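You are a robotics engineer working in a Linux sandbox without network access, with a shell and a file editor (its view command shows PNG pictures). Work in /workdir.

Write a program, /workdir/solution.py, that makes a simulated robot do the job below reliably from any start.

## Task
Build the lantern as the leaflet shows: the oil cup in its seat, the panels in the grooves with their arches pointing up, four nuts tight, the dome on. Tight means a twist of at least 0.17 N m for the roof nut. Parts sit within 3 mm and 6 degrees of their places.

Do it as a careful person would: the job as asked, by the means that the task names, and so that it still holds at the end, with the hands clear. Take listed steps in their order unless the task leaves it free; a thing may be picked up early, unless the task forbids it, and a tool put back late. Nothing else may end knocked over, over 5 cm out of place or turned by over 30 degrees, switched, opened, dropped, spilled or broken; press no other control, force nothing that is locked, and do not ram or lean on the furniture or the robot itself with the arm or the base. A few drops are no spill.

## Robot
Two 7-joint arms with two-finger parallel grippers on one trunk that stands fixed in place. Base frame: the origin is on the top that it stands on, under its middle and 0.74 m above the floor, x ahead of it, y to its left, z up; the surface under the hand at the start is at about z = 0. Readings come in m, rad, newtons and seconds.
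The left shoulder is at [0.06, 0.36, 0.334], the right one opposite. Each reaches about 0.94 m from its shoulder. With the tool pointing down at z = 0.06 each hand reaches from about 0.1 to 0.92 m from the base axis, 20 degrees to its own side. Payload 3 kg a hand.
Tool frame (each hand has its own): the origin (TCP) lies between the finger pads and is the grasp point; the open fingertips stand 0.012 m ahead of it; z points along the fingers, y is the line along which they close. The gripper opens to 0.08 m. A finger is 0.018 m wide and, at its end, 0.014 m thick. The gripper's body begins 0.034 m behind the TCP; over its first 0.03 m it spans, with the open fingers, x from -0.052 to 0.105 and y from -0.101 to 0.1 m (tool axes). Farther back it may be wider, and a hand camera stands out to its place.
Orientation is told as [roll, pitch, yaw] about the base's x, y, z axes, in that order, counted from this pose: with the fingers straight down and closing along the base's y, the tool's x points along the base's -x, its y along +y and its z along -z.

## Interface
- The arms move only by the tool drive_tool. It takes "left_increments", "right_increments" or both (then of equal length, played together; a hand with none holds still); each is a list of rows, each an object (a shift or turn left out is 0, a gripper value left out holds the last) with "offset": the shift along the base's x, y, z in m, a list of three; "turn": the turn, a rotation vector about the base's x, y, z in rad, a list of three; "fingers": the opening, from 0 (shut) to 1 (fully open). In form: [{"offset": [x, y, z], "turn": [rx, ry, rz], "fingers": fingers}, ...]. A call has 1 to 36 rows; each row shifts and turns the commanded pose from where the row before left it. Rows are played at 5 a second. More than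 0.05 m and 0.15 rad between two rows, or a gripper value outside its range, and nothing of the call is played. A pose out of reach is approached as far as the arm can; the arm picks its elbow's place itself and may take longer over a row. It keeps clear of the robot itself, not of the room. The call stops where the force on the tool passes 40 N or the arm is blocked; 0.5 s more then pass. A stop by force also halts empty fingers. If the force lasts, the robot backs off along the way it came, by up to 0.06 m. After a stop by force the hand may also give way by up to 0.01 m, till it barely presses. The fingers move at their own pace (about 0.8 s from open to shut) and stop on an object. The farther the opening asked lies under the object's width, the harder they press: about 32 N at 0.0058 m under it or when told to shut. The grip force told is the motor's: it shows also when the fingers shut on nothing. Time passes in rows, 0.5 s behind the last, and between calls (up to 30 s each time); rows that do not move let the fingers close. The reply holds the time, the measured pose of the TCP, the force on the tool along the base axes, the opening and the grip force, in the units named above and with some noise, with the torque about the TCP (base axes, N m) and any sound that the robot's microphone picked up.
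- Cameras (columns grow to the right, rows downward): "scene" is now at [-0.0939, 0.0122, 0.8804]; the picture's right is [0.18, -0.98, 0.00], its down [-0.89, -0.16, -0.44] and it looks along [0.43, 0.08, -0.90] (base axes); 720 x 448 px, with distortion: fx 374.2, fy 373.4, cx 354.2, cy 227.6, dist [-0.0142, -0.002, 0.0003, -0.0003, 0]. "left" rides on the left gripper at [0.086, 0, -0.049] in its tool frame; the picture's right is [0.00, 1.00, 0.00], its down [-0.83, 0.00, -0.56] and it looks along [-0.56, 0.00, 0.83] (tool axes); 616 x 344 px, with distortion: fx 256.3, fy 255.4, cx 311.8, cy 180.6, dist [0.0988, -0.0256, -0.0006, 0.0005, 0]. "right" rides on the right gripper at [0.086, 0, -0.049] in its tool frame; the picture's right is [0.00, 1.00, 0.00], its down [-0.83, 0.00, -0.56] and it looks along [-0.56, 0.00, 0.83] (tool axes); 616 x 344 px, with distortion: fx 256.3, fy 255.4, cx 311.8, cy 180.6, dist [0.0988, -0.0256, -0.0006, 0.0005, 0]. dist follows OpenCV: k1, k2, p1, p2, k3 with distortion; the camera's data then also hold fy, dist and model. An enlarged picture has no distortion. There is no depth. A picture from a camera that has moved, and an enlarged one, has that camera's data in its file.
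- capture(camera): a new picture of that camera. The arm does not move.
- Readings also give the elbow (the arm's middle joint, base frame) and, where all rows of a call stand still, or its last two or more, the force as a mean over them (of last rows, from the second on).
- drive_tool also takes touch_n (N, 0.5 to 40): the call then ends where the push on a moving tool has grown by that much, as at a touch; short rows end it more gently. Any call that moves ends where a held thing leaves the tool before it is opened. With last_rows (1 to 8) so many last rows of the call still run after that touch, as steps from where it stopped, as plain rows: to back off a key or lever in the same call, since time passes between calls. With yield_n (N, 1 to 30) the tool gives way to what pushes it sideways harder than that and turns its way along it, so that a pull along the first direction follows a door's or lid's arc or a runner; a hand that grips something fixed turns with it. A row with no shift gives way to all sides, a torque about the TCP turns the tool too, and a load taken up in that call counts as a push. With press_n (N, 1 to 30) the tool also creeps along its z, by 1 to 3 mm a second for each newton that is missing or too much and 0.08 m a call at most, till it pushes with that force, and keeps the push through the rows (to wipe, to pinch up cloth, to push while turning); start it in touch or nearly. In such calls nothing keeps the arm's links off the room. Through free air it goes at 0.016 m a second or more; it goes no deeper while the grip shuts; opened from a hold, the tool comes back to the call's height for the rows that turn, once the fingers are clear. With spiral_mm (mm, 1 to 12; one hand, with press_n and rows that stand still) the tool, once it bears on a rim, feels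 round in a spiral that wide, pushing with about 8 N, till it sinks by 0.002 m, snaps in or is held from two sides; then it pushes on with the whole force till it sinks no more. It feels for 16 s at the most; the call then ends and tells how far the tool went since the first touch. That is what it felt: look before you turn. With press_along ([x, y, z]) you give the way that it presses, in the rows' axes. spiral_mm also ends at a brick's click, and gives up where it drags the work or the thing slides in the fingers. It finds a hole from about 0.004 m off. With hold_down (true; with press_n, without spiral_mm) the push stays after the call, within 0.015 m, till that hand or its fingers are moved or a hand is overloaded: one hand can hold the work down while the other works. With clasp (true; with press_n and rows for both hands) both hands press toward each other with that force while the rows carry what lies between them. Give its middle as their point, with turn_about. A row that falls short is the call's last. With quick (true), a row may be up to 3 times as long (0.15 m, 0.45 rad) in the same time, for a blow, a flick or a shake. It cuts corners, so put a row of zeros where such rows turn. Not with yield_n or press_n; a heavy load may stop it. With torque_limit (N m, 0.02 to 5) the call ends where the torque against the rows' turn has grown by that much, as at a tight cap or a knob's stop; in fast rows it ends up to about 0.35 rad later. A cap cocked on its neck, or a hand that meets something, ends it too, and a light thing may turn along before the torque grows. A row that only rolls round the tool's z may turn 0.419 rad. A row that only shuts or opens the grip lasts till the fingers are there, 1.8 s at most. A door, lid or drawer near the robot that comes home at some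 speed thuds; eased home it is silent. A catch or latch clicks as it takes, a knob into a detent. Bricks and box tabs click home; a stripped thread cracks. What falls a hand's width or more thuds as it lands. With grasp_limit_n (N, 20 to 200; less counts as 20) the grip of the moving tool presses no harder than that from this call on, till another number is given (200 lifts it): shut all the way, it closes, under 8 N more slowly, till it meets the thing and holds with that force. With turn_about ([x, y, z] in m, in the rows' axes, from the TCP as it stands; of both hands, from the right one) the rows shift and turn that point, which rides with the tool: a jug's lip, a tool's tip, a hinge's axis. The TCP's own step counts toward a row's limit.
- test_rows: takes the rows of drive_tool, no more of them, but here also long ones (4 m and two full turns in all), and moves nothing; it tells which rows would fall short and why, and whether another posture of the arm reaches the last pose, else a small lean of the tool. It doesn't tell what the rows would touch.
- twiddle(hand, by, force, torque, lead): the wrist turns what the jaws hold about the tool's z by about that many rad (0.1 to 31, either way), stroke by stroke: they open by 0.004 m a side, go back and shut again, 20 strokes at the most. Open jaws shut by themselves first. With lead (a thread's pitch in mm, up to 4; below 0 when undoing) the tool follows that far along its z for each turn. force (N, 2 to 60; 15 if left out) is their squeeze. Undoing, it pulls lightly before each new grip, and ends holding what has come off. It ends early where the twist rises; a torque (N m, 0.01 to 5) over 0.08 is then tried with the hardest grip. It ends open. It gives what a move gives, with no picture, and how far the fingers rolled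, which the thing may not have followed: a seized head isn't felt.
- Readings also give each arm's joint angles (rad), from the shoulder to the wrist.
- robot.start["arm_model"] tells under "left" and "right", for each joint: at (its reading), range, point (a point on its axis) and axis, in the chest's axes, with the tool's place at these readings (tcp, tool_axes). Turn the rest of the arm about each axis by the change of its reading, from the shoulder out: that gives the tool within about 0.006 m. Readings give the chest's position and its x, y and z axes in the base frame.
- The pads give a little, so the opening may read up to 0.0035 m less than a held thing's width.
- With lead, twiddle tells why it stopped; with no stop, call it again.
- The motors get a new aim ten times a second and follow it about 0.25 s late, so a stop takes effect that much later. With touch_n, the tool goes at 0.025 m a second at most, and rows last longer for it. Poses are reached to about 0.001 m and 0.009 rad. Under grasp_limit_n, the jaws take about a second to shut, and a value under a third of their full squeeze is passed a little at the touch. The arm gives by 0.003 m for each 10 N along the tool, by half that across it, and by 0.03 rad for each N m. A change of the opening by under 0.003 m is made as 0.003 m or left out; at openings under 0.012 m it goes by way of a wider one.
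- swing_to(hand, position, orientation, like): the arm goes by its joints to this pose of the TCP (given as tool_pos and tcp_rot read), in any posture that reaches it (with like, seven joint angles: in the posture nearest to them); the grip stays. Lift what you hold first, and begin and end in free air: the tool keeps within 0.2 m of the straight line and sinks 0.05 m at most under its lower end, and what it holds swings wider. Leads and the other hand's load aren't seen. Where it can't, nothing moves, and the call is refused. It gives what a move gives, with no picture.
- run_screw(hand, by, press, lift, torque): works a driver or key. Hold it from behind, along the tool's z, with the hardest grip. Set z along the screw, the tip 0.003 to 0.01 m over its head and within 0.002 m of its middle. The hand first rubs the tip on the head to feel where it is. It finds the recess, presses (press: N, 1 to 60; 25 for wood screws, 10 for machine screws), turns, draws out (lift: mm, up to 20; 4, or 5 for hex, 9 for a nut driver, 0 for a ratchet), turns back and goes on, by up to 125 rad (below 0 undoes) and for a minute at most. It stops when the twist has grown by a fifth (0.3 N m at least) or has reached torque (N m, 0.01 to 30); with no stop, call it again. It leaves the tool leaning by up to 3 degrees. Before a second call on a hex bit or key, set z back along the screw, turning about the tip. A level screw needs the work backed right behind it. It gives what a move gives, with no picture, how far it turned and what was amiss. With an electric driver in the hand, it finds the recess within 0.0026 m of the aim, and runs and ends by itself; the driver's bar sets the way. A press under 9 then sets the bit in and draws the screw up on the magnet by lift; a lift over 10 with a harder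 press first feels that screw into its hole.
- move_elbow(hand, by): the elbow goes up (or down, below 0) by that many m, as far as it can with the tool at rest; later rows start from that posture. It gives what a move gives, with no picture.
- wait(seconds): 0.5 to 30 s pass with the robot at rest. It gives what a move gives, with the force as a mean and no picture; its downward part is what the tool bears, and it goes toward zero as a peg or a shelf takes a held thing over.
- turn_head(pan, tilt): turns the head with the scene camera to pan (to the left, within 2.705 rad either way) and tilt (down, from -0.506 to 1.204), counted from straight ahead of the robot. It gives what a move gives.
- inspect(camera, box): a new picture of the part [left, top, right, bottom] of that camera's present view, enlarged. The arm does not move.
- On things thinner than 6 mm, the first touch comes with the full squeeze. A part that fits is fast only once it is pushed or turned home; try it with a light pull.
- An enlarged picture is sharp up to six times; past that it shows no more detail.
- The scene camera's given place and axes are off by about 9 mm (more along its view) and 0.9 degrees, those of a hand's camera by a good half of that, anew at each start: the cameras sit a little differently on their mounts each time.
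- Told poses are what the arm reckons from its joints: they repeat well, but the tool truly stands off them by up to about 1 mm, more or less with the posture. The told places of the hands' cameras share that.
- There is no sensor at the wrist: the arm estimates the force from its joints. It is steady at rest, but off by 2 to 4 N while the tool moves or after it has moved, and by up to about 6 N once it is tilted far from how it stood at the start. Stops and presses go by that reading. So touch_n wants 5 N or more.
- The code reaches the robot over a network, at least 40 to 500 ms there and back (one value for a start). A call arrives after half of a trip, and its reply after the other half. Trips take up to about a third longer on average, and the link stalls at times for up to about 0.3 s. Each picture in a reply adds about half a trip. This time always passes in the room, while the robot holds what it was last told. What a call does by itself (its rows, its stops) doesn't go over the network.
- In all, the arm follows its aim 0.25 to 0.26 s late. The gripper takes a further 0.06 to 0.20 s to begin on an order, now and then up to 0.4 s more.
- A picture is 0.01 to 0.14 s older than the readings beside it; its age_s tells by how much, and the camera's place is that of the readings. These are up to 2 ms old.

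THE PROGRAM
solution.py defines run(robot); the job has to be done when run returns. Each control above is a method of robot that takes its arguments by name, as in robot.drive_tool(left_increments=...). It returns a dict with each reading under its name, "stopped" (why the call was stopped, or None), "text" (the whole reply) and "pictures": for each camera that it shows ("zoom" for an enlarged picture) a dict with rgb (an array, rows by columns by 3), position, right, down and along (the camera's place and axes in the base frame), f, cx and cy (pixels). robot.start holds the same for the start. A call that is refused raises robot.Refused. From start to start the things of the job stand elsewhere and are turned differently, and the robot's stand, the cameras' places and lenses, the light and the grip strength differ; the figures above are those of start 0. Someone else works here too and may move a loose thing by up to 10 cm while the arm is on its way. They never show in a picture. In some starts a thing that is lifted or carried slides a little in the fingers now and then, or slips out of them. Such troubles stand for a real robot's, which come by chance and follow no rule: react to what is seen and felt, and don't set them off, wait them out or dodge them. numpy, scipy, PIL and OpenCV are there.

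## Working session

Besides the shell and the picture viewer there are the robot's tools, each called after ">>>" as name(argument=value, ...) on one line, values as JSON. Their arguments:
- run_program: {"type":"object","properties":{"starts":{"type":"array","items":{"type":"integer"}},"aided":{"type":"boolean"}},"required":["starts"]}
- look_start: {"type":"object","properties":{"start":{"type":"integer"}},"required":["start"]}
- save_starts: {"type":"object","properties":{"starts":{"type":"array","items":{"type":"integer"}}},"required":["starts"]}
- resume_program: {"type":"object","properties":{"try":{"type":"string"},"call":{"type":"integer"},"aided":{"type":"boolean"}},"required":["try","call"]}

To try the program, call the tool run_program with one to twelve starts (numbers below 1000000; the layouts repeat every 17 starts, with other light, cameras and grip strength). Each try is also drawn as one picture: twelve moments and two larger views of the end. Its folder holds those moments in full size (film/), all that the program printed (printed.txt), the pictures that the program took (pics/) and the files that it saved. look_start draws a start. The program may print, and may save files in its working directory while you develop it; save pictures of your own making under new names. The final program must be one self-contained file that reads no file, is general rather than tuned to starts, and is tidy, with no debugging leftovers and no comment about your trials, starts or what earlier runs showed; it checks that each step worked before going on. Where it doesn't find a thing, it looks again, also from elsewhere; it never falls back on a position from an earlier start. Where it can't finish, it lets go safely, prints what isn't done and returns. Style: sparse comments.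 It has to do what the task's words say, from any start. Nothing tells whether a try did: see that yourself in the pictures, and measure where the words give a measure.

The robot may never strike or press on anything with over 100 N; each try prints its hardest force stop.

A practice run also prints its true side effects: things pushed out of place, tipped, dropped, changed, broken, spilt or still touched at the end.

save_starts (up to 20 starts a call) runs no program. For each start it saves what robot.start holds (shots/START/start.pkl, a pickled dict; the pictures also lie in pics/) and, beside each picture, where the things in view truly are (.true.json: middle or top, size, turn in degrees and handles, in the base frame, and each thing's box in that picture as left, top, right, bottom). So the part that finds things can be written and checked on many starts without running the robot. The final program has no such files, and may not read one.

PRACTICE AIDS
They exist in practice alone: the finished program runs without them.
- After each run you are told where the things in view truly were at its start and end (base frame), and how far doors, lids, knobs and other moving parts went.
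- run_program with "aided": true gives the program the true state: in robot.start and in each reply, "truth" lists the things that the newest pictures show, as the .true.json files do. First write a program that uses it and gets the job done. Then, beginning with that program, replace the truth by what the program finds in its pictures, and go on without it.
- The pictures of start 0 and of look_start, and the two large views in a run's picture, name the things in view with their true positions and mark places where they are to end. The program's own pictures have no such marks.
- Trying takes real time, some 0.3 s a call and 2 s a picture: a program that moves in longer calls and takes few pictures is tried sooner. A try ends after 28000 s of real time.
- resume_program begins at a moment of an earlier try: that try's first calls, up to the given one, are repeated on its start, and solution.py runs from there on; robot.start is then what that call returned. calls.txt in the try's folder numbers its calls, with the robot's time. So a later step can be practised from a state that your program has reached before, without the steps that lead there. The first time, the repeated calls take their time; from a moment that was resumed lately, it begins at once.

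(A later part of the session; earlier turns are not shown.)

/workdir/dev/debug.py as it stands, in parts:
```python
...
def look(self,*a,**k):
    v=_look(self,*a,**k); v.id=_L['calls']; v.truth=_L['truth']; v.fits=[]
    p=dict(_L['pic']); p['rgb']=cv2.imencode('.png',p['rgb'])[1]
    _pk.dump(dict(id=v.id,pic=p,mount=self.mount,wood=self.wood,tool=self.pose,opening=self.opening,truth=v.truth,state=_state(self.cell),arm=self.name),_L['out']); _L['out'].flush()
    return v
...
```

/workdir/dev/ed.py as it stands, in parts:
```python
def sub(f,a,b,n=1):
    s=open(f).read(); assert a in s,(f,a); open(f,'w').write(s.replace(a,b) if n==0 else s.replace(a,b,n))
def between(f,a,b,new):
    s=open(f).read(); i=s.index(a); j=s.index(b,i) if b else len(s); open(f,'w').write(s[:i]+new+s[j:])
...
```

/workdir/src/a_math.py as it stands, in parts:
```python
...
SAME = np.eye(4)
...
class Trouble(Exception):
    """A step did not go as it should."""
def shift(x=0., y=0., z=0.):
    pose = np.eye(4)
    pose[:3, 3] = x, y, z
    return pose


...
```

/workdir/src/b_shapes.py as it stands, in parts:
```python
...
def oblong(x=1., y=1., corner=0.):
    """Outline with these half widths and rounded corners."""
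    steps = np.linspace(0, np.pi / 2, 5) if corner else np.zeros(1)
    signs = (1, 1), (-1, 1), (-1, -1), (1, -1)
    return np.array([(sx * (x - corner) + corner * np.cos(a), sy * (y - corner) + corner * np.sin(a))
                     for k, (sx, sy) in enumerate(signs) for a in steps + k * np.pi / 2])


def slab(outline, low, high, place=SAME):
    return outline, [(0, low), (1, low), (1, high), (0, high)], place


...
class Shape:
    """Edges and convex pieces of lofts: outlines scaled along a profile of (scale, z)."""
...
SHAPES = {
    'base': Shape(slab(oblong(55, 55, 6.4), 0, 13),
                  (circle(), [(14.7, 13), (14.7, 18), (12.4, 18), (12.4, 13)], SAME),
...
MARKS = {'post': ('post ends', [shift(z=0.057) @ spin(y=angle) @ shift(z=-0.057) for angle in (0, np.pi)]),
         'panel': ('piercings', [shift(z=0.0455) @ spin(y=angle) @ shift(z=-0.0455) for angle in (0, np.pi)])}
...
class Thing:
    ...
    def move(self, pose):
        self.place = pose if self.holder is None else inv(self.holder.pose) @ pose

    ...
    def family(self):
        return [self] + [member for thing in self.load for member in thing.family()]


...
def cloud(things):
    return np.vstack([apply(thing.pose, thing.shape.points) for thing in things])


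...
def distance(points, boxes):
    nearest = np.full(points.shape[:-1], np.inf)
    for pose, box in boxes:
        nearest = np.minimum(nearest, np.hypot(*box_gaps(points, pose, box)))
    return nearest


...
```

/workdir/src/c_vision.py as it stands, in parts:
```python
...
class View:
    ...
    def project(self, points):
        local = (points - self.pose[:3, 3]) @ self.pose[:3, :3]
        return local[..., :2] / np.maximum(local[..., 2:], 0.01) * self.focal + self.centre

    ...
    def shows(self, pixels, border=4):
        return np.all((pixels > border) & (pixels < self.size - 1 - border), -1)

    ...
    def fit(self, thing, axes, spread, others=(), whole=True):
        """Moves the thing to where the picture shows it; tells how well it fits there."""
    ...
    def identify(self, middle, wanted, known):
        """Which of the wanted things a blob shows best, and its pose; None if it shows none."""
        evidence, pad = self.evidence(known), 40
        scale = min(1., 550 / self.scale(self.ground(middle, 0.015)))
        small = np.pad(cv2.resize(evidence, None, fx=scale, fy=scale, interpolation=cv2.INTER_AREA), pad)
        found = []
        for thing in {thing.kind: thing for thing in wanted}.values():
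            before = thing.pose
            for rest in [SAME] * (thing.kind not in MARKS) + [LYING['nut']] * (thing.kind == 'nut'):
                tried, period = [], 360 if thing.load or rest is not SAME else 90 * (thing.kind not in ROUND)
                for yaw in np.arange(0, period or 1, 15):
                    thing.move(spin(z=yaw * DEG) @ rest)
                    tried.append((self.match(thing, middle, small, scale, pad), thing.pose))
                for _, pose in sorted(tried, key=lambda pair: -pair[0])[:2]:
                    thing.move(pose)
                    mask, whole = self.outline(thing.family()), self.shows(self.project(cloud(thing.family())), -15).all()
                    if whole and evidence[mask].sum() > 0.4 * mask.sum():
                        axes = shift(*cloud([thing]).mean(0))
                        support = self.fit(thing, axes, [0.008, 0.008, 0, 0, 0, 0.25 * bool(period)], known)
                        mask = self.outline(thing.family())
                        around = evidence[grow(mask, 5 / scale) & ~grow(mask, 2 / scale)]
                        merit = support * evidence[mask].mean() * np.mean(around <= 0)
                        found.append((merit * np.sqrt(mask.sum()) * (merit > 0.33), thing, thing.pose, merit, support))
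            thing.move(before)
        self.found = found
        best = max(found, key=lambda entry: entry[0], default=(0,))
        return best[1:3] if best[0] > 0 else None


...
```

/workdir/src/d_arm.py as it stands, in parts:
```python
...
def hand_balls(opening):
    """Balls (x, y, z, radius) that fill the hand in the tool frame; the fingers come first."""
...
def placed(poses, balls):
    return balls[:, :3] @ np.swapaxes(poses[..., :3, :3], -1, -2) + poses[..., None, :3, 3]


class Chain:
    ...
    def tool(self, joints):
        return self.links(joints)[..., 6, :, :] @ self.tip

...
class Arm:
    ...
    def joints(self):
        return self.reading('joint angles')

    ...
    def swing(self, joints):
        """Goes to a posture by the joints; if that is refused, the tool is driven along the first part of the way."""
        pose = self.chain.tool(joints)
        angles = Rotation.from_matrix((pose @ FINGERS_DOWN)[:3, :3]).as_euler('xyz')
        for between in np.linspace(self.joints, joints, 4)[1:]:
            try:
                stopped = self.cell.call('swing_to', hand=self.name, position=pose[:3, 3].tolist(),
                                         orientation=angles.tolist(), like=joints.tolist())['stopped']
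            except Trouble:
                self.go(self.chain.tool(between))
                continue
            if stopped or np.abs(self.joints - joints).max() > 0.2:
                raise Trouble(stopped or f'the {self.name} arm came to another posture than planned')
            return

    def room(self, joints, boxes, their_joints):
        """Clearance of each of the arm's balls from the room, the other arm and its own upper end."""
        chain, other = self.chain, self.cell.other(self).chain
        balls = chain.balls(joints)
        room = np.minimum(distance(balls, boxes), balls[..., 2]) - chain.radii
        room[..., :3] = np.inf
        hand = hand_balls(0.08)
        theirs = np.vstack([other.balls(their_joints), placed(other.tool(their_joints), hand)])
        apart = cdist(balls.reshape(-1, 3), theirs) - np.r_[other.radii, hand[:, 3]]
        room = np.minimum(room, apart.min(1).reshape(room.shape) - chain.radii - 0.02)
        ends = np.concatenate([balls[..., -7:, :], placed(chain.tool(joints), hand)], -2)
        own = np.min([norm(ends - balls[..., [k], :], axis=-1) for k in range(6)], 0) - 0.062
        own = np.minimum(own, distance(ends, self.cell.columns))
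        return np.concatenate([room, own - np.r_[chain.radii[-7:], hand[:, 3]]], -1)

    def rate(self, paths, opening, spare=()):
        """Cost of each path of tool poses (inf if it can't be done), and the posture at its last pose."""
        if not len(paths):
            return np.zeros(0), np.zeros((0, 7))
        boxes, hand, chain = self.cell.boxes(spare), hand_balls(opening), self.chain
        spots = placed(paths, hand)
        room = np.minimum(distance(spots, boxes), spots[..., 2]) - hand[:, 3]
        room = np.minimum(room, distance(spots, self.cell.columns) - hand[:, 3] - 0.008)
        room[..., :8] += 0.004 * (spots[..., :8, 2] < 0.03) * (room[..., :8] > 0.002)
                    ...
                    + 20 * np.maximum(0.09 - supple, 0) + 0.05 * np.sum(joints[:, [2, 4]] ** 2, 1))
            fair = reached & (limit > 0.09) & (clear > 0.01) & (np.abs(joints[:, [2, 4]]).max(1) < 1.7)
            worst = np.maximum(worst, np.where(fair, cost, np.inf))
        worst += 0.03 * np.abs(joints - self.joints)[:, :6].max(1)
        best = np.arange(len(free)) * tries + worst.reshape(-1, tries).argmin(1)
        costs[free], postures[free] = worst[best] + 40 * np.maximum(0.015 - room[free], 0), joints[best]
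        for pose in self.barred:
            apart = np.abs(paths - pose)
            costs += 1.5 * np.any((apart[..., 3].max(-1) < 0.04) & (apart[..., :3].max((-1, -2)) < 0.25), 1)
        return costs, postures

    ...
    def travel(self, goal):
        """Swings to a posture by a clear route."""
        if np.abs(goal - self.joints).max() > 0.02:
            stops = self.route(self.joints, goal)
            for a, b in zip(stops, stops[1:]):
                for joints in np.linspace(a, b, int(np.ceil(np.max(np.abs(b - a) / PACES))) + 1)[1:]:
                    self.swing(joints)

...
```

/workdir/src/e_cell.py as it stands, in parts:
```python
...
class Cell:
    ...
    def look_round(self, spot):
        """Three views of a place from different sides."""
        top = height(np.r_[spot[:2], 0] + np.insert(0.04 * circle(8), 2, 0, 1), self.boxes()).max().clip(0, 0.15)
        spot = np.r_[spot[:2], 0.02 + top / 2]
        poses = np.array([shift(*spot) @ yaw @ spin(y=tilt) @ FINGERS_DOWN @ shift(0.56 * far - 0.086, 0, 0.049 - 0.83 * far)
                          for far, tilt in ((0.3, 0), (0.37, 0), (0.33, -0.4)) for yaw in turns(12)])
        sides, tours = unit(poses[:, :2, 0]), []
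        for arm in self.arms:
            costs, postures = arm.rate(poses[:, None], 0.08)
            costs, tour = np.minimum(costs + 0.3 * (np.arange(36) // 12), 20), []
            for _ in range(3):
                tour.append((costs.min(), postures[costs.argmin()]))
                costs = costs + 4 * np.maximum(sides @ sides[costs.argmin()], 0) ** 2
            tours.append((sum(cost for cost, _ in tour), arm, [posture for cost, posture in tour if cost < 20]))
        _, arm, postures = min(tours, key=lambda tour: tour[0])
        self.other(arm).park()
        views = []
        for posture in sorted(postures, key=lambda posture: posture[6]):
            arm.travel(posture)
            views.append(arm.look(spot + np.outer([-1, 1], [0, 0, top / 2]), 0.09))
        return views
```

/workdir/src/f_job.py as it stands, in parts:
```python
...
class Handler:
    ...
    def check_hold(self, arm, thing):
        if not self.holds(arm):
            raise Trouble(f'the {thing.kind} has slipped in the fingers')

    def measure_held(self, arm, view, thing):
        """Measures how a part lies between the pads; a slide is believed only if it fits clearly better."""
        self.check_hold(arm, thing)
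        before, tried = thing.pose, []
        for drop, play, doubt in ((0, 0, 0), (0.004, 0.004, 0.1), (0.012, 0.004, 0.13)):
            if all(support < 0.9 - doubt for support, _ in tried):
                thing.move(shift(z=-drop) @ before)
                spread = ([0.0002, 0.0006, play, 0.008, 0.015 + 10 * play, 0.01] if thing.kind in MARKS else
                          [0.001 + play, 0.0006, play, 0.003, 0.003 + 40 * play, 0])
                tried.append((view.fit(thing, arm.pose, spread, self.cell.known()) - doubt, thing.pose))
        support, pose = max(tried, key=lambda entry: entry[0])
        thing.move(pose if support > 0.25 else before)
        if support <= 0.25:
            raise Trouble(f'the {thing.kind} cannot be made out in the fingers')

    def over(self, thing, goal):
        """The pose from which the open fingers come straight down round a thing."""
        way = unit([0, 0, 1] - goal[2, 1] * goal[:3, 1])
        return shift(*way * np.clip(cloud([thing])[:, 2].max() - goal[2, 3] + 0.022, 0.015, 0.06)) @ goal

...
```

```bash
cd /workdir && cat dev/debug.py dev/ed.py dev/faults.py dev/b1.py; ls dev; cat sum.sh lg.sh v.sh resume.sh; ls runs | tail -30
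```

```text
# ---- development hooks
import pickle as _pk, time as _time, traceback as _tb, builtins as _bi
np.set_printoptions(precision=2,suppress=True,linewidth=170)
_L={'n':0,'calls':0,'views':[],'cell':None,'quiet':0}
_KIND={'lantern base':'base','oil cup':'cup','lantern roof':'roof','lantern dome':'dome','roof nut':'nut','grooved post':'post','pierced panel':'panel','post rack':'post rack','panel rack':'panel rack'}
_MID={'base':9,'cup':13,'roof':9,'dome':39,'nut':16.7,'post':57.5,'panel':45.5,'post rack':8.5,'panel rack':11}
_f=open('log.txt','w'); _v=open('verbose.txt','w')
def _log(*a):
    c=_L['cell']; _bi.print('[%d %.0fs]'%(_L['calls'],c.readings['t'] if c else 0),*a,file=_f,flush=True)
def print(*a):
    _log('##',*a)
    if any(w in str(a[0]) for w in ('not fin','not done','not t','not s')): _bi.print('[%d]'%_L['calls'],*a)
_call=Cell.call
def call(self,name,**k):
    _L['cell']=self
    try: r=_call(self,name,**k)
    except Trouble:
        _log('REFUSED',name,{a:np.round(b,3).tolist() if a in('position','orientation','like') else b for a,b in k.items()},[a.joints for a in self.arms]); raise
    _L['calls']+=1
    if name!='inspect':
        kk={a:(('%d rows sum %s %s %s'%(len(b),np.sum([x.get('offset',[0,0,0]) for x in b],0)*1000,np.sum([x.get('turn',[0,0,0]) for x in b],0)/DEG,[x['fingers'] for x in b if 'fingers' in x])) if 'increments' in a else (np.round(b,3).tolist() if isinstance(b,list) else b)) for a,b in k.items()}
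        _bi.print('[%d]'%_L['calls'],name,kk,'\n   ',r['text'].replace('\n',' | '),file=_v,flush=True)
    if r.get('stopped') and 'as much as was asked' not in r['stopped']: _log('STOP',name,r['stopped'])
    if r.get('heard'): _log('HEARD',name,r['heard'])
    if name=='inspect': _L['pic']=r['pictures']['zoom']; _L['truth']=r.get('truth',[])
    return r
Cell.call=call
def _state(c):
    return [(t.kind,t.pose,getattr(t.holder,'kind',getattr(t.holder,'name',None))) for t in c.known()]
_look=Arm.look
def look(self,*a,**k):
    v=_look(self,*a,**k); v.id=_L['calls']; v.truth=_L['truth']; v.fits=[]
    p=dict(_L['pic']); p['rgb']=cv2.imencode('.png',p['rgb'])[1]
    _pk.dump(dict(id=v.id,pic=p,mount=self.mount,wood=self.wood,tool=self.pose,opening=self.opening,truth=v.truth,state=_state(self.cell),arm=self.name),_L['out']); _L['out'].flush()
    return v
Arm.look=look
def _err(t,truth):
    c=apply(t.pose,np.array([0,0,_MID[t.kind]*MM])); L=[u for u in truth if _KIND.get(u['name'])==t.kind]
    if not L: return ''
    u=min(L,key=lambda u:norm(c-u['centre'])); per={'base':90,'roof':90,'post':360,'panel':180,'post rack':180,'panel rack':180}.get(t.kind)
    y=(heading(t.pose[:3,0])/DEG-u['yaw']+per/2)%per-per/2 if per else 0
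    return 'err %s %.1f tilt %.1f/%s'%(((c-u['centre'])/MM).round(1),y,np.arccos(np.clip(t.pose[2,2],-1,1))/DEG,u['tilt'])
_fit=View.fit
def fit(self,thing,axes,spread,others=(),whole=True):
    b=thing.pose; s=_fit(self,thing,axes,spread,others,whole)
    if not _L['quiet']:
        w,r=gap(b,thing.pose); held=thing.holder in _L['cell'].arms
        _log('  fit v%d'%self.id,thing.kind+'*'*held,'%.2f'%s,'mv',(w/MM).round(1),(r/DEG).round(1),_err(thing,self.truth))
        _pk.dump(dict(fit=self.id,kind=thing.kind,dots=self.project(self.contour(thing.family() if whole else [thing],[o for o in others if o not in (thing.family() if whole else [thing])])[0])),_L['out'])
    return s
View.fit=fit
_ident=View.identify
def identify(self,*a):
    _L['quiet']=1; r=_ident(self,*a); _L['quiet']=0
    s=' '.join('%s %.2f'%(f[1].kind,f[3]) for f in sorted(self.found,key=lambda f:-f[0])[:4])
    if r: b=r[0].pose; r[0].move(r[1]); s+=' at %s '%r[1][:3,3]+_err(r[0],self.truth); r[0].move(b)
    _log('  identify v%d'%self.id,s); return r
View.identify=identify
def _wrap(cls,name,show=None):
    f=getattr(cls,name)
    def g(self,*a,**k):
        if not show: _log(name,*[getattr(x,'kind',getattr(x,'name','')) for x in a])
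        t=_time.process_time(); r=f(self,*a,**k)
        if show: _log(name,show(self,a,r),'cpu %.1f'%(_time.process_time()-t))
        return r
    setattr(cls,name,g)
for n in('approach','take','insert','set_down','release','recover','make_room','clear_round','stand_up','lay_down','screw','prepare','drag','seek'): _wrap(Job,n)
_wrap(Job,'choose',lambda s,a,r:(a[0].kind,round(float(r.cost),2))+((r.arm.name,r.posture.round(2),'pinch %d tilt %.0f'%(a[1].index(r.pinch),tilt_of(a[0].pose@r.grasp)/DEG)) if r.arm else ()))
def _pose(t,P): 
    b=t.pose; t.move(P); s='%s tilt %.0f '%((apply(P,np.array([0,0,_MID[t.kind]*MM]))/MM).round(0),np.arccos(np.clip(P[2,2],-1,1))/DEG)+_err(t,_L.get('truth',[])); t.move(b); return s
_wrap(Search,'merit',lambda s,a,r:'%.2f (%.2f %.2f) '%(r,*s.parts)+_pose(s.thing,s.thing.pose))
_wrap(Search,'candidates',lambda s,a,r:(a[0].round(3),[v.id for v in s.views]))
_wrap(Cell,'map_room',lambda s,a,r:(round(s.far,3),round(s.left,3),round(s.right,3),[(t.pose[:2,3].round(3),round(heading(t.pose[:3,0])/DEG)) for t in s.leaflet]))
_wrap(Arm,'calibrate',lambda s,a,r:np.r_[s.mount[:3,3],gap(SAME,s.mount)[1]]*1000)
_PINCHES=[None,ANYHOW,RING]+[p for d in(MOUNTING,MOVING) for L in d.values() for p in L]
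def _everything(job): return job.cell.arms+[job.base]+job.racks+job.parts
def _save(job):
    c=job.cell; E=_everything(job); ix=lambda t:None if t is None else E.index(t)
    d=dict(things=[(ix(t.holder),t.place.tolist()) for t in E[2:]],listed=[ix(t) for t in c.things],missing=[ix(t) for t in c.missing],
           unsure=[ix(t) for t in job.unsure],holds=[(_PINCHES.index(a.pinch),a.width,a.patience) for a in c.arms],arms=[(a.mount.tolist(),np.array(a.wood).tolist(),a.eye.tolist()) for a in c.arms],fix=[(p.tolist(),[float(x) for x in b]) for p,b in c.fixtures],
           edges=[float(x) for x in(c.far,c.left,c.right)],leaflet=[t.pose.tolist() for t in c.leaflet],model=c.readings['arm_model'],
           lens=[{k:(np.array(v).tolist() if k!='rgb' else v.shape) for k,v in a.lens.items() if k in('rgb','f','cx','cy','position','right','down','along')} for a in c.arms])
    _bi.print(_L['calls'],repr(d),file=open('states.txt','a'))
def _load(robot,d,calls):
    st=dict(robot.start); st['arm_model']=d['model']; st['pictures']={n:dict(l,rgb=np.zeros(l['rgb'])) for n,l in zip(('left','right'),d['lens'])}
    class P:
        start=st
        def __getattr__(s,n): return getattr(robot,n)
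    job=Job(P()); c=job.cell; E=_everything(job); _L['calls']=calls; _L['cell']=c
    for t,(h,p) in zip(E[2:],d['things']): t.attach(None if h is None else E[h],np.array(p))
    c.things=[E[k] for k in d['listed']]; c.missing=[E[k] for k in d['missing']]
    for a,(m,w,e) in zip(c.arms,d['arms']): a.mount,a.wood,a.eye=np.array(m),np.array(w),np.array(e)
    job.unsure={E[k] for k in d.get('unsure',[])}
    for a,(p,w,n) in zip(c.arms,d.get('holds',[])): a.pinch,a.width,a.patience=_PINCHES[p],w,n
    c.fixtures=[(np.array(p),tuple(b)) for p,b in d['fix']]; c.far,c.left,c.right=d['edges']; c.leaflet=[Thing('leaflet',np.array(p)) for p in d['leaflet']]
    return job
def _saving(name):
    f=getattr(Job,name)
    def g(self,*a,**k):
        _save(self); return f(self,*a,**k)
    setattr(Job,name,g)
for n in('mount','prepare','site_base','recover'): _saving(n)
_run=run
def run(robot):
    _L['out']=open('views.pkl','wb')
    try: _run(robot)
    except Exception: _bi.print(_tb.format_exc())
    _log('END cpu',_time.process_time()); _L['out'].close()
def sub(f,a,b,n=1):
    s=open(f).read(); assert a in s,(f,a); open(f,'w').write(s.replace(a,b) if n==0 else s.replace(a,b,n))
def between(f,a,b,new):
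    s=open(f).read(); i=s.index(a); j=s.index(b,i) if b else len(s); open(f,'w').write(s[:i]+new+s[j:])
A,B,C,D,E,F,G=['/workdir/src/'+n+'.py' for n in 'a_math b_shapes c_vision d_arm e_cell f_job g_job'.split()]

# ---- development: let parts go on purpose to exercise the recovery
_F=dict(rg=np.random.default_rng(int(_time.time())),due=None,count={})
_ODDS={'cup':.6,'post':.5,'panel':.5,'roof':.5,'nut':.15,'dome':.6}; _SPAN=(1,9)
_call2=Cell.call
def call(self,name,**k):
    arm=next((a for a in self.arms if a.load and (k.get('hand')==a.name or a.name+'_increments' in k)),None); rg=_F['rg']
    if arm and name in('drive_tool','swing_to'):
        t=arm.load[0]
        if _F.get('thing') is not t:
            _F['thing']=t; _F['due']=rg.integers(*_SPAN) if rg.random()<_ODDS[t.kind] and not _F['count'].get(t) else None
        if _F['due'] is not None:
            _F['due']-=1
            if _F['due']<0:
                key=arm.name+'_increments'; _F['due']=None; _F['count'][t]=1
                if name=='drive_tool' and any('offset' in r for r in k[key]): _call2(self,name,**{**k,key:k[key][:rg.integers(1,len(k[key])+1)]})
                _log('## FAULT',t.kind,(t.pose[:3,3]/MM).round())
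                _call2(self,'drive_tool',**{key:[{'fingers':min(1,(arm.opening+.004)/.08)}]+[{}]*3})
                r=dict(_call2(self,'drive_tool',**{key:[{'fingers':0}]})); r['stopped']='the held thing left the tool (injected)'; return r
    elif not any(a.load for a in self.arms): _F['thing']=None
    return _call2(self,name,**k)
Cell.call=call
exec(open('/workdir/dev/bench.py').read())
import multiprocessing as mp
for a in sys.argv[1:]:
    if '=' in a: exec(a)
CS=[c for a in sys.argv[1:] if '=' not in a for k,c in enumerate(cases('runs/'+a.split(':')[0])) if ':' not in a or str(k) in a.split(':')[1].split(',')]
def one(k):
    c=CS[k]; views,part,known,boxes=setup(c); t=time.time(); s=Search(views,part,known)
    R=[]
    for P in s.candidates(c['spot'],boxes):
        m=s.merit(P,.002); R.append((m,s.parts,*err(c,part.pose)))
    R.sort(key=lambda r:-r[0]); good=[r for r in R if r[3]]; bad=[r for r in R if not r[3]]
    f=lambda r:'%.2f (%.2f %.2f) %s'%(r[0],*r[1],r[2])
    print(c['run'][5:],c['ids'][0],c['kind'],'OK ' if R[0][3] else 'BAD','%.0fs'%(time.time()-t),len(good),'good',f(good[0]) if good else '-','| bad',f(bad[0]) if bad else '-',flush=True)
with mp.Pool(2) as p: p.map(one,range(len(CS)),1)
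b1.py
bench.py
core0.py
d1.py
d2.py
debug.py
e1.py
e2.py
e3.py
e4.py
e5.py
e6.py
e7.py
ed.py
f1.py
f2.py
faults.py
fix2.npy
g1.py
k1.py
k2.py
kin.py
layouts.pkl
lib.py
m1.py
m1b.py
m2.py
map.py
o1.py
p1.py
p2.py
pads.npy
s1.py
s2.py
s3.py
s4.py
s5.py
s6.py
sv.py
vis0.py
x1.py
x1a.py
x1b.py
x1c.py
x1rows.pkl
x2.py
x3.py
x4.py
x5.py
#!/bin/sh
# sum.sh runs... : what was unusual
for r in "$@"; do echo "== $r"; python3 - $r <<'Q'
import sys,re
out=[];tw=0;last=None
for l in open(sys.argv[1]+'/log.txt'):
    m=re.match(r'\[(\d+) \d+s\] (.*)',l)
    if not m: continue
    n,t=m[1],m[2].replace('## ','')
    if t.startswith('twiddle'):
        tw+=1
        if 'None' not in t: out.append('T%d'%tw+('' if 'twist' in t else t)); tw=0
    elif ' left [' in t:
        k=t.split()[0]; z=float(t.split('[')[1].split(']')[0].split()[2])
        if (k=='nut' and not 5<z<7) or (k!='nut' and abs(z)>1.5): out.append('%s:%s %.1f'%(n,k,z))
    elif t.startswith('site cost '): out.append(t[:14])
    elif t.startswith(('FAULT','seek','drag','lay_down','clear_round','trouble','HEARD','REFUSED','END')) or (t.startswith('STOP') and 'twist' not in t and 'left the tool' not in t) or ('##' in l and 'not ' in t):
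        t=t.replace('; the commanded pose is now the measured one','').replace('trouble: ','!')[:(16 if t.startswith('REF') else 90)]
        if t!=last: out.append(n+':'+t.strip())
        last=t
    elif t.startswith('approach'): last=None
print(' | '.join(out))
Q
done
#!/bin/sh
# lg.sh run from to : log lines
awk -v a=$2 -v b=$3 '{n=substr($1,2)+0} n>=a&&n<=b' $1/log.txt | sed 's/np.float64//g; s/array//g; s/ cpu [0-9.]*//; s/  */ /g; s/^\[\([0-9]*\) [0-9]*s\]/\1/' | cut -c1-${4:-150}
#!/bin/sh
# v.sh run from to : compact replies
python3 - "$@" <<'P'
import sys,re
r,a,b=sys.argv[1],int(sys.argv[2]),int(sys.argv[3]); L=open(r+'/verbose.txt').read().split('\n')
for h,t in zip(L[::2],L[1::2]):
    n=int(h[1:h.index(']')])
    if a<=n<=b:
        arm='left' if 'left' in h else 'right'; o='right' if arm=='left' else 'left'
        parts=[p for p in t.strip().split(' | ') if not p.startswith((o+'_','chest','head','t:')) and 'elbow:' not in p and not p.startswith('truth')]
        print(h[:230]); print('    ',' | '.join(parts).replace(arm+'_','')[:900])
P
#!/bin/sh
# resume.sh runs/X call [body.py] : solution that goes on from a saved state
cd /workdir
python3 - "$@" > /tmp/res.py <<'P'
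import sys
L=[l for l in open(sys.argv[1]+'/states.txt') if l.split()[0]==sys.argv[2]]
print('\n_STATE='+L[0].split(' ',1)[1])
print('def _body(job):\n    job.build()')
if len(sys.argv)>3: print(open(sys.argv[3]).read())
print('''def _run(robot):
    job=_load(robot,_STATE,%s)
    try: _body(job)
    except Trouble as t: print('not finished:',t)'''%sys.argv[2])
P
./mk.sh /tmp/res.py
023_start5
024_start5
024_start9
025_start0
025_start1
025_start14
025_start3
025_start4
025_start6
025_start7
025_start8
026_start7
027_start9
028_start9
029_start9
030_start9
031_start10
031_start11
031_start12
031_start13
031_start15
031_start16
031_start2
032_start1
032_start3
032_start4
032_start5
033_start14
033_start2
033_start9
```

```bash
cd /workdir && cat dev/kin.py dev/bench.py dev/lib.py; cp -r src src_old3
```

```text
# kinematic harness: python3 dev/kin.py [-v] seeds   (seed<17: real layout; else a shuffled one)
import os; os.environ['OMP_NUM_THREADS']=os.environ['OPENBLAS_NUM_THREADS']='1'
exec(open('/workdir/dev/lib.py').read())
import builtins,traceback
S=pickle.load(open('/workdir/dev/layouts.pkl','rb')); VERB='-v' in sys.argv; OUT=[]
def print(*a):
    s=' '.join(('%.2f'%x if isinstance(x,float) else str(x)) for x in a)
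    if VERB: builtins.print('   ',s)
    if s.startswith(('trouble','not ','the ','site cost','!')) and s not in OUT[-2:]: OUT.append(s)
class Fake:
    class Refused(Exception): pass
    def __init__(s,n): s.start=pickle.load(open('/workdir/shots/%d/start.pkl'%n,'rb')); s.n=0
    def put(s,arm,j,op=None):
        T=arm.chain.tool(j); r={arm.name+'_joint angles':j.tolist(),arm.name+'_tool_pos':T[:3,3].tolist(),arm.name+'_tcp_rot':Rotation.from_matrix((T@FINGERS_DOWN)[:3,:3]).as_euler('xyz').tolist(),'stopped':None}
        if op is not None: r[arm.name+'_opening']=op
        s.n+=1; return r
    def swing_to(s,hand,position,orientation,like): return s.put(s.job.cell.arms[hand=='right'],np.array(like))
    def twiddle(s,**k): return {'stopped':'twist'}
    def drive_tool(s,left_increments=None,right_increments=None,**k):
        c=s.job.cell; arm=c.arms[left_increments is None]; T=arm.pose; j=arm.joints; op=arm.opening
        for row in left_increments or right_increments:
            if norm(row.get('offset',[0]))>.05 or norm(row.get('turn',[0]))>.419: raise s.Refused('long row')
            R=spin(*row.get('turn',[0,0,0])); T=T.copy(); T[:3,:3]=R[:3,:3]@T[:3,:3]; T[:3,3]+=row.get('offset',[0,0,0])
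            if 'fingers' in row: op=max(row['fingers']*.08,s.width if row['fingers']==0 else 0)
            j=arm.chain.solve(j[None],T[None],12)[0][0]
            b=hand_balls(op); sp=placed(arm.chain.tool(j),b); d=(np.minimum(distance(sp,c.boxes([s.target])),sp[:,2])-b[:,3])
            col=(distance(sp,c.columns)-b[:,3]).min(); a=arm.room(j,c.boxes(),c.other(arm).joints).min()
            if d[8:].min()<-.001 or d[:8].min()<-.004 or a<0 or col<0: print('!clash %s %s hand %.0f finger %.0f arm %.0f col %.0f'%(s.target.kind,sys._getframe(4).f_code.co_name,d[8:].min()/MM,d[:8].min()/MM,a/MM,col/MM))
        return s.put(arm,j,op)
Arm.look=lambda s,*a,**k:None
for n in('locate','measure_held','sight','verify'): setattr(Job,n,lambda s,*a:None)
Job.refine=lambda s,*a:1; Job.find_grooves=lambda s,*a:False
turn_right_way=lambda *a:False
def _seek(s,p): s.cell.missing.remove(p); p.move(shift(*p.pose[:2,3])@grounded(p.kind,p.pose)); s.rest(p)
Job.seek=_seek
def wrap(name,pre):
    f=getattr(Job,name)
    def g(s,*a,**k): pre(s,*a); return f(s,*a,**k)
    setattr(Job,name,g)
def _ap(s,t,plan):
    r=s.cell.robot; r.target=t; r.width=plan.pinch.width or .025
    print('approach',t.kind,plan.arm.name,plan.cost,'tilt %.0f'%(tilt_of(t.pose@plan.grasp)/DEG),t.pose[:3,3])
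    if plan.cost>(3.5 if upright(t) else 5.5): print('!dear',t.kind,plan.cost)
    if plan.pinch is ANYHOW: print('!anyhow')
wrap('approach',_ap); wrap('drag',lambda s,p,w:print('!drag',(w[:2]*100).round()))
wrap('set_down',lambda s,a,t,seats,*r:(t.kind!='nut' or upright(t) or seats[0][0][2,2]<.5) and print('!moved',t.kind,t.pose[:2,3]))
_tr=Arm.travel
def travel(s,goal):
    try: _tr(s,goal)
    except Trouble:
        pickle.dump((s.name,s.joints,goal,[(t.kind,t.place) for t in s.load],s.opening,s.cell.boxes(),s.cell.other(s).joints),open('/tmp/way%d.pkl'%(time.time()%1e5),'wb')); raise
Arm.travel=travel
def make(seed):
    global RANDOM; RANDOM=np.random.default_rng(seed)
    n=seed%17; d=S[n]; r=Fake(n); job=r.job=Job(r); c=job.cell; E=c.arms+[job.base]+job.racks+job.parts
    for t,(h,p) in zip(E[2:],d['things']): t.attach(None if h is None else E[h],np.array(p))
    c.things=[E[k] for k in d['listed']]; c.far,c.left,c.right=d['edges']; c.leaflet=[Thing('leaflet',np.array(p)) for p in d['leaflet']]
    c.fixtures=[(np.array(p),tuple(b)) for p,b in d['fix']]; c.fixtures[2:4]=[(shift(-0.01), (0.06, 0.05, 0.05, 0, 0.9)), (SAME, (0.07, 0.07, 0.07, 0, 0.03))]
    for a in c.arms: c.readings.update(r.put(a,REST,.08))
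    rg=np.random.default_rng(seed)
    if seed>=17:
        for t in c.things*2:
            b=t.pose
            for _ in range(50):
                w=rg.normal(size=2); w*=rg.uniform(0,.07)/norm(w); t.move(shift(*w)@shift(*b[:2,3])@spin(z=rg.uniform(-3,3)*(.05 if t.load else 1))@shift(*-b[:2,3])@b)
                P=placed(t.pose,filling(t))
                if distance(P,c.boxes(t.family())).min()>.035 and distance(P,c.columns).min()>.03 and .14<t.pose[0,3]<.6: break
            else: t.move(b)
    return job,rg
def go(seed):
    job,rg=make(seed); t=time.time(); OUT.clear()
    try: job.make_ready(); job.build(); job.leave()
    except Trouble as e: print('not finished:',e)
    except Exception: builtins.print(traceback.format_exc())
    builtins.print(seed,'OK' if all(map(job.settled,job.parts)) else 'FAIL','%ds'%(time.time()-t),job.cell.robot.n,' | '.join(OUT)[:700],flush=True)
if __name__=='__main__' and 'kin.py' in sys.argv[0]:
    import multiprocessing as mp
    seeds=[k for a in sys.argv[1:] if a!='-v' for k in (range(*map(int,a.split(':'))) if ':' in a else [int(a)])]
    with mp.Pool(2) as p: p.map(go,seeds,1)
import os; os.environ['OMP_NUM_THREADS']=os.environ['OPENBLAS_NUM_THREADS']='1'
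exec(open('/workdir/dev/lib.py').read())
import re; cv2.setNumThreads(1)
MID={'base':9,'cup':13,'roof':9,'dome':39,'nut':16.7,'post':57.5,'panel':45.5}
def cases(run):
    V=load_views(run); kind=None; out=[]
    lay=eval(open(run+'/states.txt').readline().split(' ',1)[1]) if os.path.exists(run+'/states.txt') else None
    for l in open(run+'/log.txt'):
        m=re.search(r'\] seek (\w+)',l)
        if m: kind=m[1]
        m=re.search(r'candidates \(array\(\[(.*?)\]\), \[(.*?)\]',l)
        if m and m[2]:
            ids=eval('[%s]'%m[2]); st=V[ids[0]]['state']; known=[Thing(k,p) for k,p,h in st]
            T=[t for i in ids for t in V[i]['truth'] if KIND.get(t['name'])==kind and all(norm(apply(u.pose,np.array([0,0,MID[kind]*MM]))-t['centre'])>.012 for u in known if u.kind==kind)]
            spot=np.array(eval('[%s]'%m[1])); T=min(T,key=lambda t:norm(t['centre']-spot)) if T else None
            out.append(dict(run=run,kind=kind,spot=spot,ids=ids,E=[V[i] for i in ids],known=known,truth=T,fix=[(np.array(p),b) for p,b in lay['fix']],leaflet=[Thing('leaflet',np.array(p)) for p in lay['leaflet']]))
    return out
def err(c,P):
    t=c['truth']; ce=apply(P,np.array([0,0,MID[c['kind']]*MM])); ti=np.arccos(np.clip(P[2,2],-1,1))/DEG
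    if t is None: return 'no truth at %s'%(ce*1000).round(),False
    e=(ce-t['centre'])/MM; return 'err %s tilt %.0f/%d z %.0f'%(e.round(1),ti,t['tilt'],t['centre'][2]*1000),norm(e)<5 and abs(ti-t['tilt'])<9
def setup(c):
    views=[view_of(e) for e in c['E']]; part=Thing(c['kind']); boxes=c['fix']+[b for t in c['known'] for b in t.boxes()]
    return views,part,c['known']+c['leaflet'],boxes
import glob,pickle,sys,time
for f in sorted(glob.glob('/workdir/src/*.py')): exec(compile(open(f).read(),f,'exec'))
np.set_printoptions(precision=2,suppress=True,linewidth=170)
def paint(v,P,k=2,col=(255,0,0),im=None,gamma=.75):
    if im is None: im=cv2.resize((255*(v.rgb/255)**gamma).astype(np.uint8),None,fx=k,fy=k,interpolation=cv2.INTER_CUBIC)
    for u in v.project(P):
        if np.all(np.abs(u)<5000): cv2.circle(im,tuple(((u+.5)*k*16-8).astype(int)),12,col,-1,cv2.LINE_AA,4)
    return im
def sheet(ims,cols,f='/workdir/v/a.png'):
    h=max(i.shape[0] for i in ims); w=max(i.shape[1] for i in ims)
    ims=[np.pad(i,((0,h-i.shape[0]),(0,w-i.shape[1]),(0,0))) for i in ims]; ims+=[ims[0]*0]*(-len(ims)%cols)
    cv2.imwrite(f,np.vstack([np.hstack(ims[i:i+cols]) for i in range(0,len(ims),cols)])[...,::-1])
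def six(M): return np.r_[M[:3,3],Rotation.from_matrix(M[:3,:3]).as_rotvec()]
def M6(x): return shift(*x[:3])@spin(*x[3:])
def tool_of(pic): 
    T=np.eye(4); T[:3,3],T[:3,:3]=pic['pose']; return T
KIND={'lantern base':'base','oil cup':'cup','lantern roof':'roof','lantern dome':'dome','roof nut':'nut','grooved post':'post','pierced panel':'panel','post rack':'post rack','panel rack':'panel rack'}
def true_things(truth):
    out=[]; by={}
    for t in truth: by.setdefault(t['name'],[]).append(t)
    for n,L in by.items():
        k=KIND.get(n)
        if k in('post','panel'):
            if len(L)==4: out.append(Thing(k+' rack',shift(*np.mean([t['centre'] for t in L],0)[:2])@spin(z=L[0]['yaw']*DEG)))
        elif k and 'rack' not in k:
            for t in L:
                T=shift(*t['centre'][:2])@spin(z=t['yaw']*DEG)
                out.append(Thing(k,T@shift(-.0167,0,.0132)@spin(y=93*DEG) if k=='nut' else T))
    return out
def all_truth(V):
    out=[]
    for pic in V.values():
        for t in pic['truth']:
            if not any(u['name']==t['name'] and norm(np.subtract(u['centre'],t['centre']))<.01 for u in out): out.append(t)
    return out
def finger_mount(pic):
    T=tool_of(pic); mount=SAME
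    for it in range(3):
        v=View(pic,mount); P,W=v.dots(apply(T,np.vstack([PAD_EDGES,PAD_EDGES*[1,-1,1]])),500)
        mv,sup=v.align(P,W,frame(T[:3,3],v.pose[:3,:3].T),np.array([.01,.01,.018,.03,.03,.03])/(1+it)); mount=mount@inv(v.pose)@inv(mv)@v.pose
    return mount
def wood_of(v):
    g=np.stack(np.meshgrid(np.arange(.2,.5,.005),np.arange(-.4,.45,.005),0),-1).reshape(-1,3); u=v.project(g); u=u[v.shows(u)].astype(int)
    return np.median(v.tints()[u[:,1],u[:,0]],0)
def load_views(run):
    f=open(run+'/views.pkl','rb'); V={}
    while 1:
        try: e=pickle.load(f)
        except Exception: break
        if 'id' in e: V[e['id']]=e
    return V
def view_of(e):
    p=dict(e['pic']); p['rgb']=cv2.imdecode(p['rgb'],1); v=View(p,e['mount']); v.wood=e['wood']
    v.fingers=[Thing('finger', e['tool'] @ side @ shift(y=e['opening'] / 2)) for side in turns(2)]; return v
```

```bash
cd /workdir && ./sum.sh runs/03[123]*
```

```text
== runs/031_start10
23:END cpu 8.384122042
== runs/031_start11
27:END cpu 9.71986296
== runs/031_start12
25:END cpu 8.413091361
== runs/031_start13
23:END cpu 8.266592885
== runs/031_start15
23:END cpu 7.476627104
== runs/031_start16
25:END cpu 8.175959414
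== runs/031_start2
42:END cpu 8.431543917
== runs/032_start1
site cost inf | 50:!stopped in row 2 (left hand): the held thing left the tool | 52:seek roof | site cost inf | 80:!stopped in row 4 (left hand): the held thing left the tool | 82:seek roof | site cost inf | 101:lay_down nut | 145:!the nut is not where it was | 146:seek nut | 176:!stopped in row 2 (right hand): the held thing left the tool | 178:seek nut | 201:!the nut is not where it was | 202:seek nut | 225:!the nut is not where it was | 226:seek nut | 250:!the nut is not where it was | 251:seek nut | 276:!the nut is not where it was | 277:seek nut | 300:!the nut is not where it was | 301:seek nut | 324:!the nut is not where it was | 325:seek nut | 359:!the nut cannot be made out in the fingers | 359:not finished: too many troubles in one step | 360:not done: a cup is not in its place | 360:not done: a post is not in its place | 360:not done: a panel is not in its place | 360:not done: a roof is not in its place | 360:not done: a nut is not in its place | 360:not done: a dome is not in its place | 360:END cpu 268.817908674
== runs/032_start3
site cost 2.29 | 42:lay_down nut | 79:REFUSED swing_to | 93:!the nut stands off the place that was planned for | 108:!stopped in row 2 (left hand): the held thing left the tool | 110:seek nut | 194:post 11.0 | 239:!the right hand fell short of its goal | 423:nut 4.9 | T5 | T5 | T8 | 562:!the nut is not where it was | 563:seek nut | 584:!the nut is not where it was | 585:seek nut | 625:STOP drive_tool stopped in row 3 (left hand): it sank and bears again, or is held from two | 625:nut 3.3 | 631:STOP twiddle the jaws are shut, and hold nothing | T1twiddle the jaws are shut, and hold nothing | T1twiddle the jaws are shut, and hold nothing | T1twiddle the jaws are shut, and hold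 nothing | T1twiddle the jaws are shut, and hold nothing | T1twiddle the jaws are shut, and hold nothing | T1twiddle the jaws are shut, and hold nothing | T1twiddle the jaws are shut, and hold nothing | T1twiddle the jaws are shut, and hold nothing | T1twiddle the jaws are shut, and hold nothing | T1twiddle the jaws are shut, and hold nothing | T1twiddle the jaws are shut, and hold nothing | T1twiddle the jaws are shut, and hold nothing | T1twiddle the jaws are shut, and hold nothing | T1twiddle the jaws are shut, and hold nothing | T1twiddle the jaws are shut, and hold nothing | T1twiddle the jaws are shut, and hold nothing | T1twiddle the jaws are shut, and hold nothing | T1twiddle the jaws are shut, and hold nothing | T1twiddle the jaws are shut, and hold nothing | T1twiddle the jaws are shut, and hold nothing | T1twiddle the jaws are shut, and hold nothing | T1twiddle the jaws are shut, and hold nothing | T1twiddle the jaws are shut, and hold nothing | T1twiddle the jaws are shut, and hold nothing | T1twiddle the jaws are shut, and hold nothing | T1twiddle the jaws are shut, and hold nothing | T1twiddle the jaws are shut, and hold nothing | T1twiddle the jaws are shut, and hold nothing | T1twiddle the jaws are shut, and hold nothing | T1twiddle the jaws are shut, and hold nothing | 722:!the nut is not seen in its place | 723:seek nut | 814:HEARD drive_tool thud | 814:!stopped in row 2 (left hand): the held thing left the tool | 816:seek nut | 834:lay_down nut | 836:STOP swing_to stopped (left hand): the force on the tool passed its limit at 40 N (the rea | 836:!stopped (left hand): the force on the tool passed its limit at 40 N (the readings are fro | 837:lay_down nut | 838:STOP swing_to stopped (left hand): the force on the tool passed its limit at 40 N (the rea | 838:!stopped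 (left hand): the force on the tool passed its limit at 40 N (the readings are fro | 839:lay_down nut | 840:STOP swing_to stopped (left hand): the force on the tool passed its limit at 49 N (the rea | 840:!stopped (left hand): the force on the tool passed its limit at 49 N (the readings are fro | 841:lay_down nut | 842:STOP swing_to stopped (left hand): the force on the tool passed its limit at 54 N (the rea | 842:!stopped (left hand): the force on the tool passed its limit at 54 N (the readings are fro | 842:not finished: too many troubles in one step | 844:not done: a nut is not in its place | 844:not done: a dome is not in its place | 844:END cpu 185.58401466
== runs/032_start4
site cost 2.28 | 28:lay_down nut | 91:lay_down nut | 137:lay_down nut | T6 | T5 | T7 | 599:STOP drive_tool stopped in row 3 (right hand): it sank and bears again, or is held from tw | T5 | 652:END cpu 69.79353099
== runs/032_start5
site cost 2.35 | 43:lay_down nut | 86:lay_down nut | 264:post -3.1 | 367:!the panel is not seen in its place | 368:seek panel | 384:lay_down panel | 384:clear_round panel | 384:!no hand can bring the panel to its place | 384:lay_down panel | 384:clear_round panel | 384:!no hand can bring the panel to its place | 384:lay_down panel | 384:clear_round panel | 384:!no hand can bring the panel to its place | 384:lay_down panel | 384:clear_round panel | 384:!no hand can bring the panel to its place | 384:lay_down panel | 384:clear_round panel | 384:!no hand can bring the panel to its place | 384:lay_down panel | 384:clear_round panel | 384:!no hand can bring the panel to its place | 384:lay_down panel | 384:clear_round panel | 384:!no hand can bring the panel to its place | 384:not finished: too many troubles in one step | 386:not done: a panel is not in its place | 386:not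 done: a roof is not in its place | 386:not done: a nut is not in its place | 386:not done: a dome is not in its place | 386:END cpu 68.675043227
== runs/033_start14
22:drag | 36:lay_down nut | 133:REFUSED swing_to | 160:FAULT cup [277. -96.  20.] | 162:!the held thing left the tool (injected) | 186:!the right hand fell short of its goal | 189:REFUSED swing_to | 197:!the right hand fell short of its goal | 207:!the right hand fell short of its goal | 223:!the base is not where it was | 311:seek post | 435:lay_down post | 435:clear_round post | 435:!no hand can bring the post to its place | 435:not finished: too many troubles in one step | 436:not done: a post is not in its place | 436:not done: a panel is not in its place | 436:not done: a roof is not in its place | 436:not done: a nut is not in its place | 436:not done: a dome is not in its place | 436:END cpu 344.816544142
== runs/033_start2
42:lay_down nut | 65:seek nut | 89:!the nut is not where it was | 92:seek nut | 108:REFUSED swing_to | 110:!the left hand fell short of its goal | 112:seek nut | 130:lay_down nut | 187:lay_down nut | 292:post 10.2 | 321:post 7.7 | 328:post 7.8 | 335:post -2.7 | 359:post -2.6 | 381:post 9.9 | 449:FAULT panel [448. 214.  13.] | 451:!the held thing left the tool (injected) | 464:panel 1.8 | 512:FAULT roof [370.  22. 125.] | 514:!the held thing left the tool (injected) | 518:seek roof | T4 | T5 | T4 | 707:FAULT nut [420.   1. 206.] | 708:HEARD drive_tool thud | 709:!the held thing left the tool (injected) | 712:seek nut | 816:REFUSED swing_to | 819:!the right hand fell short of its goal | 821:seek nut | 905:lay_down nut | 936:!stopped in row 2 (left hand): the held thing left the tool | 940:seek nut | 958:lay_down nut | 1019:nut 3.6 | 1020:!the left hand fell short of its goal | 1022:!stopped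 in row 4 (left hand): the held thing left the tool | 1025:seek nut | 1137:REFUSED swing_to | 1140:!the right hand fell short of its goal | 1142:seek nut | 1279:lay_down nut | 1285:!the hand met something on its way down to the nut | 1288:lay_down nut | 1291:!the nut stands off the place that was planned for | 1294:lay_down nut | 1296:!the nut stands off the place that was planned for | 1301:!the nut is not where it was | 1304:seek nut | 1340:!the right arm came to another posture than planned | 1340:not finished: too many troubles in one step | 1342:not done: a nut is not in its place | 1342:not done: a dome is not in its place | 1342:END cpu 634.811768552
== runs/033_start9
35:!the right arm came to another posture than planned | 44:seek nut | 61:lay_down nut | 160:FAULT cup [421.  90.  20.] | 162:!the held thing left the tool (injected) | 195:post 8.3 | 202:post 8.4 | 209:post -2.4 | 256:post 7.4 | 263:post 7.5 | 270:post -3.5 | 381:FAULT panel [519. 281.  55.] | 383:!the held thing left the tool (injected) | 387:seek panel | 402:!the left arm came to another posture than planned | 404:seek panel | 421:lay_down panel | 421:clear_round panel | 421:!no hand can bring the panel to its place | 423:lay_down panel | 423:clear_round panel | 423:!no hand can bring the panel to its place | 425:lay_down panel | 425:clear_round panel | 425:!no hand can bring the panel to its place | 427:lay_down panel | 427:clear_round panel | 427:!no hand can bring the panel to its place | 429:lay_down panel | 429:clear_round panel | 429:!no hand can bring the panel to its place | 431:lay_down panel | 431:clear_round panel | 431:!no hand can bring the panel to its place | 431:not finished: too many troubles in one step | 432:not done: a panel is not in its place | 432:not done: a roof is not in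 its place | 432:not done: a nut is not in its place | 432:not done: a dome is not in its place | 432:END cpu 95.464096451
```

```bash
cd /workdir && cat > /tmp/e1.py <<'EOF'
exec(open('/workdir/dev/ed.py').read())
sub(B,"'base': Shape(slab(oblong(55, 55, 6.4), 0, 13),","'base': Shape(slab(oblong(55, 55, 6.4), 2.5, 13),")
# swing posture test
sub(D,"""            if stopped or np.abs(self.joints - joints).max() > 0.2:
""","""            apart = norm(self.chain.balls(self.joints) - self.chain.balls(joints), axis=1).max()
            if stopped or apart > 0.06 or abs(self.joints[6] - joints[6]) > 1:
""")
between(D,"    def room(self, joints, boxes, their_joints):","    def rate(",'''    def room(self, joints, boxes, their_joints):
        """Clearances of the arm's balls from the room, from the other arm and from its own upper end."""
        chain, other, hand = self.chain, self.cell.other(self).chain, hand_balls(0.08)
        balls = np.concatenate([chain.balls(joints), placed(chain.tool(joints), hand)], -2)
        theirs = np.vstack([other.balls(their_joints), placed(other.tool(their_joints), hand)])
        radii, links, ends = np.r_[chain.radii, hand[:, 3]], slice(3, -len(hand)), slice(-len(hand) - 7, None)
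        room = np.minimum(distance(balls[..., links, :], boxes), balls[..., links, 2]) - radii[links]
        apart = (cdist(balls.reshape(-1, 3), theirs) - radii).min(1).reshape(balls.shape[:-1]) - radii - 0.02
        own = np.min([norm(balls[..., ends, :] - balls[..., [k], :], axis=-1) for k in range(6)], 0) - 0.062
        own = np.minimum(own, distance(balls[..., ends, :], self.cell.columns)) - radii[ends]
        return np.concatenate([room, apart, own], -1)

''')
sub(D,"costs += 1.5 * np.any(","costs += 3 * np.any(")
# look_round
sub(E,"costs, tour = np.minimum(costs + 0.3 * (np.arange(36) // 12), 20), []","costs, tour = np.minimum(2 * costs + 0.3 * (np.arange(36) // 12), 20), []")
sub(E,"""            arm.travel(posture)
            views.append(arm.look(spot + np.outer([-1, 1], [0, 0, top / 2]), 0.09))
        return views
""","""            try:
                arm.travel(posture)
                views.append(arm.look(spot + np.outer([-1, 1], [0, 0, top / 2]), 0.09))
            except Trouble:
                arm.barred.append(arm.chain.tool(posture))
        return views
""")
sub(E,'"""Three views of a place from different sides."""','"""Up to three views of a place from different sides."""')
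# locate
sub(F,"""        before = thing.pose
        spins = not (upright""","""        if view.shows(view.project(cloud(thing.family()))).mean() < 0.2:
            return
        before = thing.pose
        spins = not (upright""")
between(F,"    def measure_held(","    def over(",'''    def measure_held(self, arm, view, thing, drops=(0, 0.003, 0.011)):
        """Measures how a part lies between the pads; a slide is believed only if it fits clearly better."""
        self.check_hold(arm, thing)
        before, known, tried = thing.pose, self.cell.known(), []
        play = [0.0002, 0.0006, 0, 0.008, 0.015, 0.01] if thing.kind in MARKS else [0.001, 0.0006, 0, 0.003, 0.003, 0]
        for drop in drops:
            thing.move(shift(z=-drop) @ before)
            if drop:
                view.fit(thing, SAME, [0, 0, 0.004, 0, 0, 0], known)
            tried.append((view.fit(thing, arm.pose, play, known) - 0.03 * bool(drop) - 8 * drop, thing.pose))
        support, pose = max(tried, key=lambda entry: entry[0])
        thing.move(pose if support > 0.25 else before)
        if support <= 0.25:
            raise Trouble(f'the {thing.kind} cannot be made out in the fingers')

''')
EOF
python3 /tmp/e1.py; ./lg.sh runs/033_start14 186 226 | head -70
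```

```text
186 ## trouble: the right hand fell short of its goal
186 recover post
189 choose ('post', 3.16, 'right', ([ 0.89, 0.34, 0.4 , 1.93, 0.44, 1.25, -2.27]), 'pinch 0 tilt 36')
189 approach post 
189 REFUSED swing_to {'hand': 'right', 'position': [0.141, 0.189, 0.221], 'orientation': [0.63, 0.005, 1.777], 'like': [0.948, 0.347, 0.337, 1.938, 0.
193 fit v193 post rack 0.63 mv [ 2.2 -0.4 0. ] [0. 0. 0.1] 
195 fit v195 post 0.74 mv [ 0.2 0.2 -0. ] [0.2 0.3 0.9] err [ 1.9 0.1 -0.5] 0.8 tilt 0.5/0
195 take post 
197 ## trouble: the right hand fell short of its goal
197 recover post
200 choose ('post', 4.27, 'right', ([0.92, 0.34, 0.36, 1.92, 0.45, 1.27, 0.84]), 'pinch 0 tilt 36')
200 approach post 
203 fit v203 post rack 0.73 mv [-2.1 0.4 0. ] [ 0. 0. -0.] 
205 fit v205 post 0.74 mv [-0.1 -0.2 0. ] [-0.2 -0.4 -1.1] err [-0.6 0.6 -0.5] -0.3 tilt 0.3/0
205 take post 
207 ## trouble: the right hand fell short of its goal
207 recover post
210 choose ('post', 4.66, 'right', ([ 0.96, 0.33, 0.32, 1.93, 0.47, 1.26, -2.29]), 'pinch 0 tilt 36')
210 approach post 
213 fit v213 post rack 0.60 mv [ 2.1 -0.1 0. ] [0. 0. 0.] 
215 fit v215 post 0.70 mv [ 0.1 -0.1 0. ] [ 0.2 0.4 -0.1] err [ 1.9 0.1 -0.5] -0.3 tilt 0.4/0
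215 take post 
222 insert right post 
223 fit v223 post* 0.72 mv [ 0.5 -0.8 0. ] [-0. -0.1 -0.1] err [ 1.7 -0. -0.3] 0.4 tilt 0.2/0
223 fit v223 post* 0.74 mv [-2.9 -3. -0.1] [-1.4 1.9 -0.1] err [ 0.2 -0.9 -4.5] 0.4 tilt 2.6/0
223 fit v223 post* 0.66 mv [-3.9 -3.6 0.5] [-1.7 2.5 -0.1] err [ -0.2 -1.2 -11.9] 0.4 tilt 3.2/0
223 fit v223 base 0.00 mv [0. 0. 0.] [0. 0. 0.] err [-0.5 -0.4 0. ] 0.4 tilt 0.0/0
223 ## trouble: the base is not where it was
223 recover post
```

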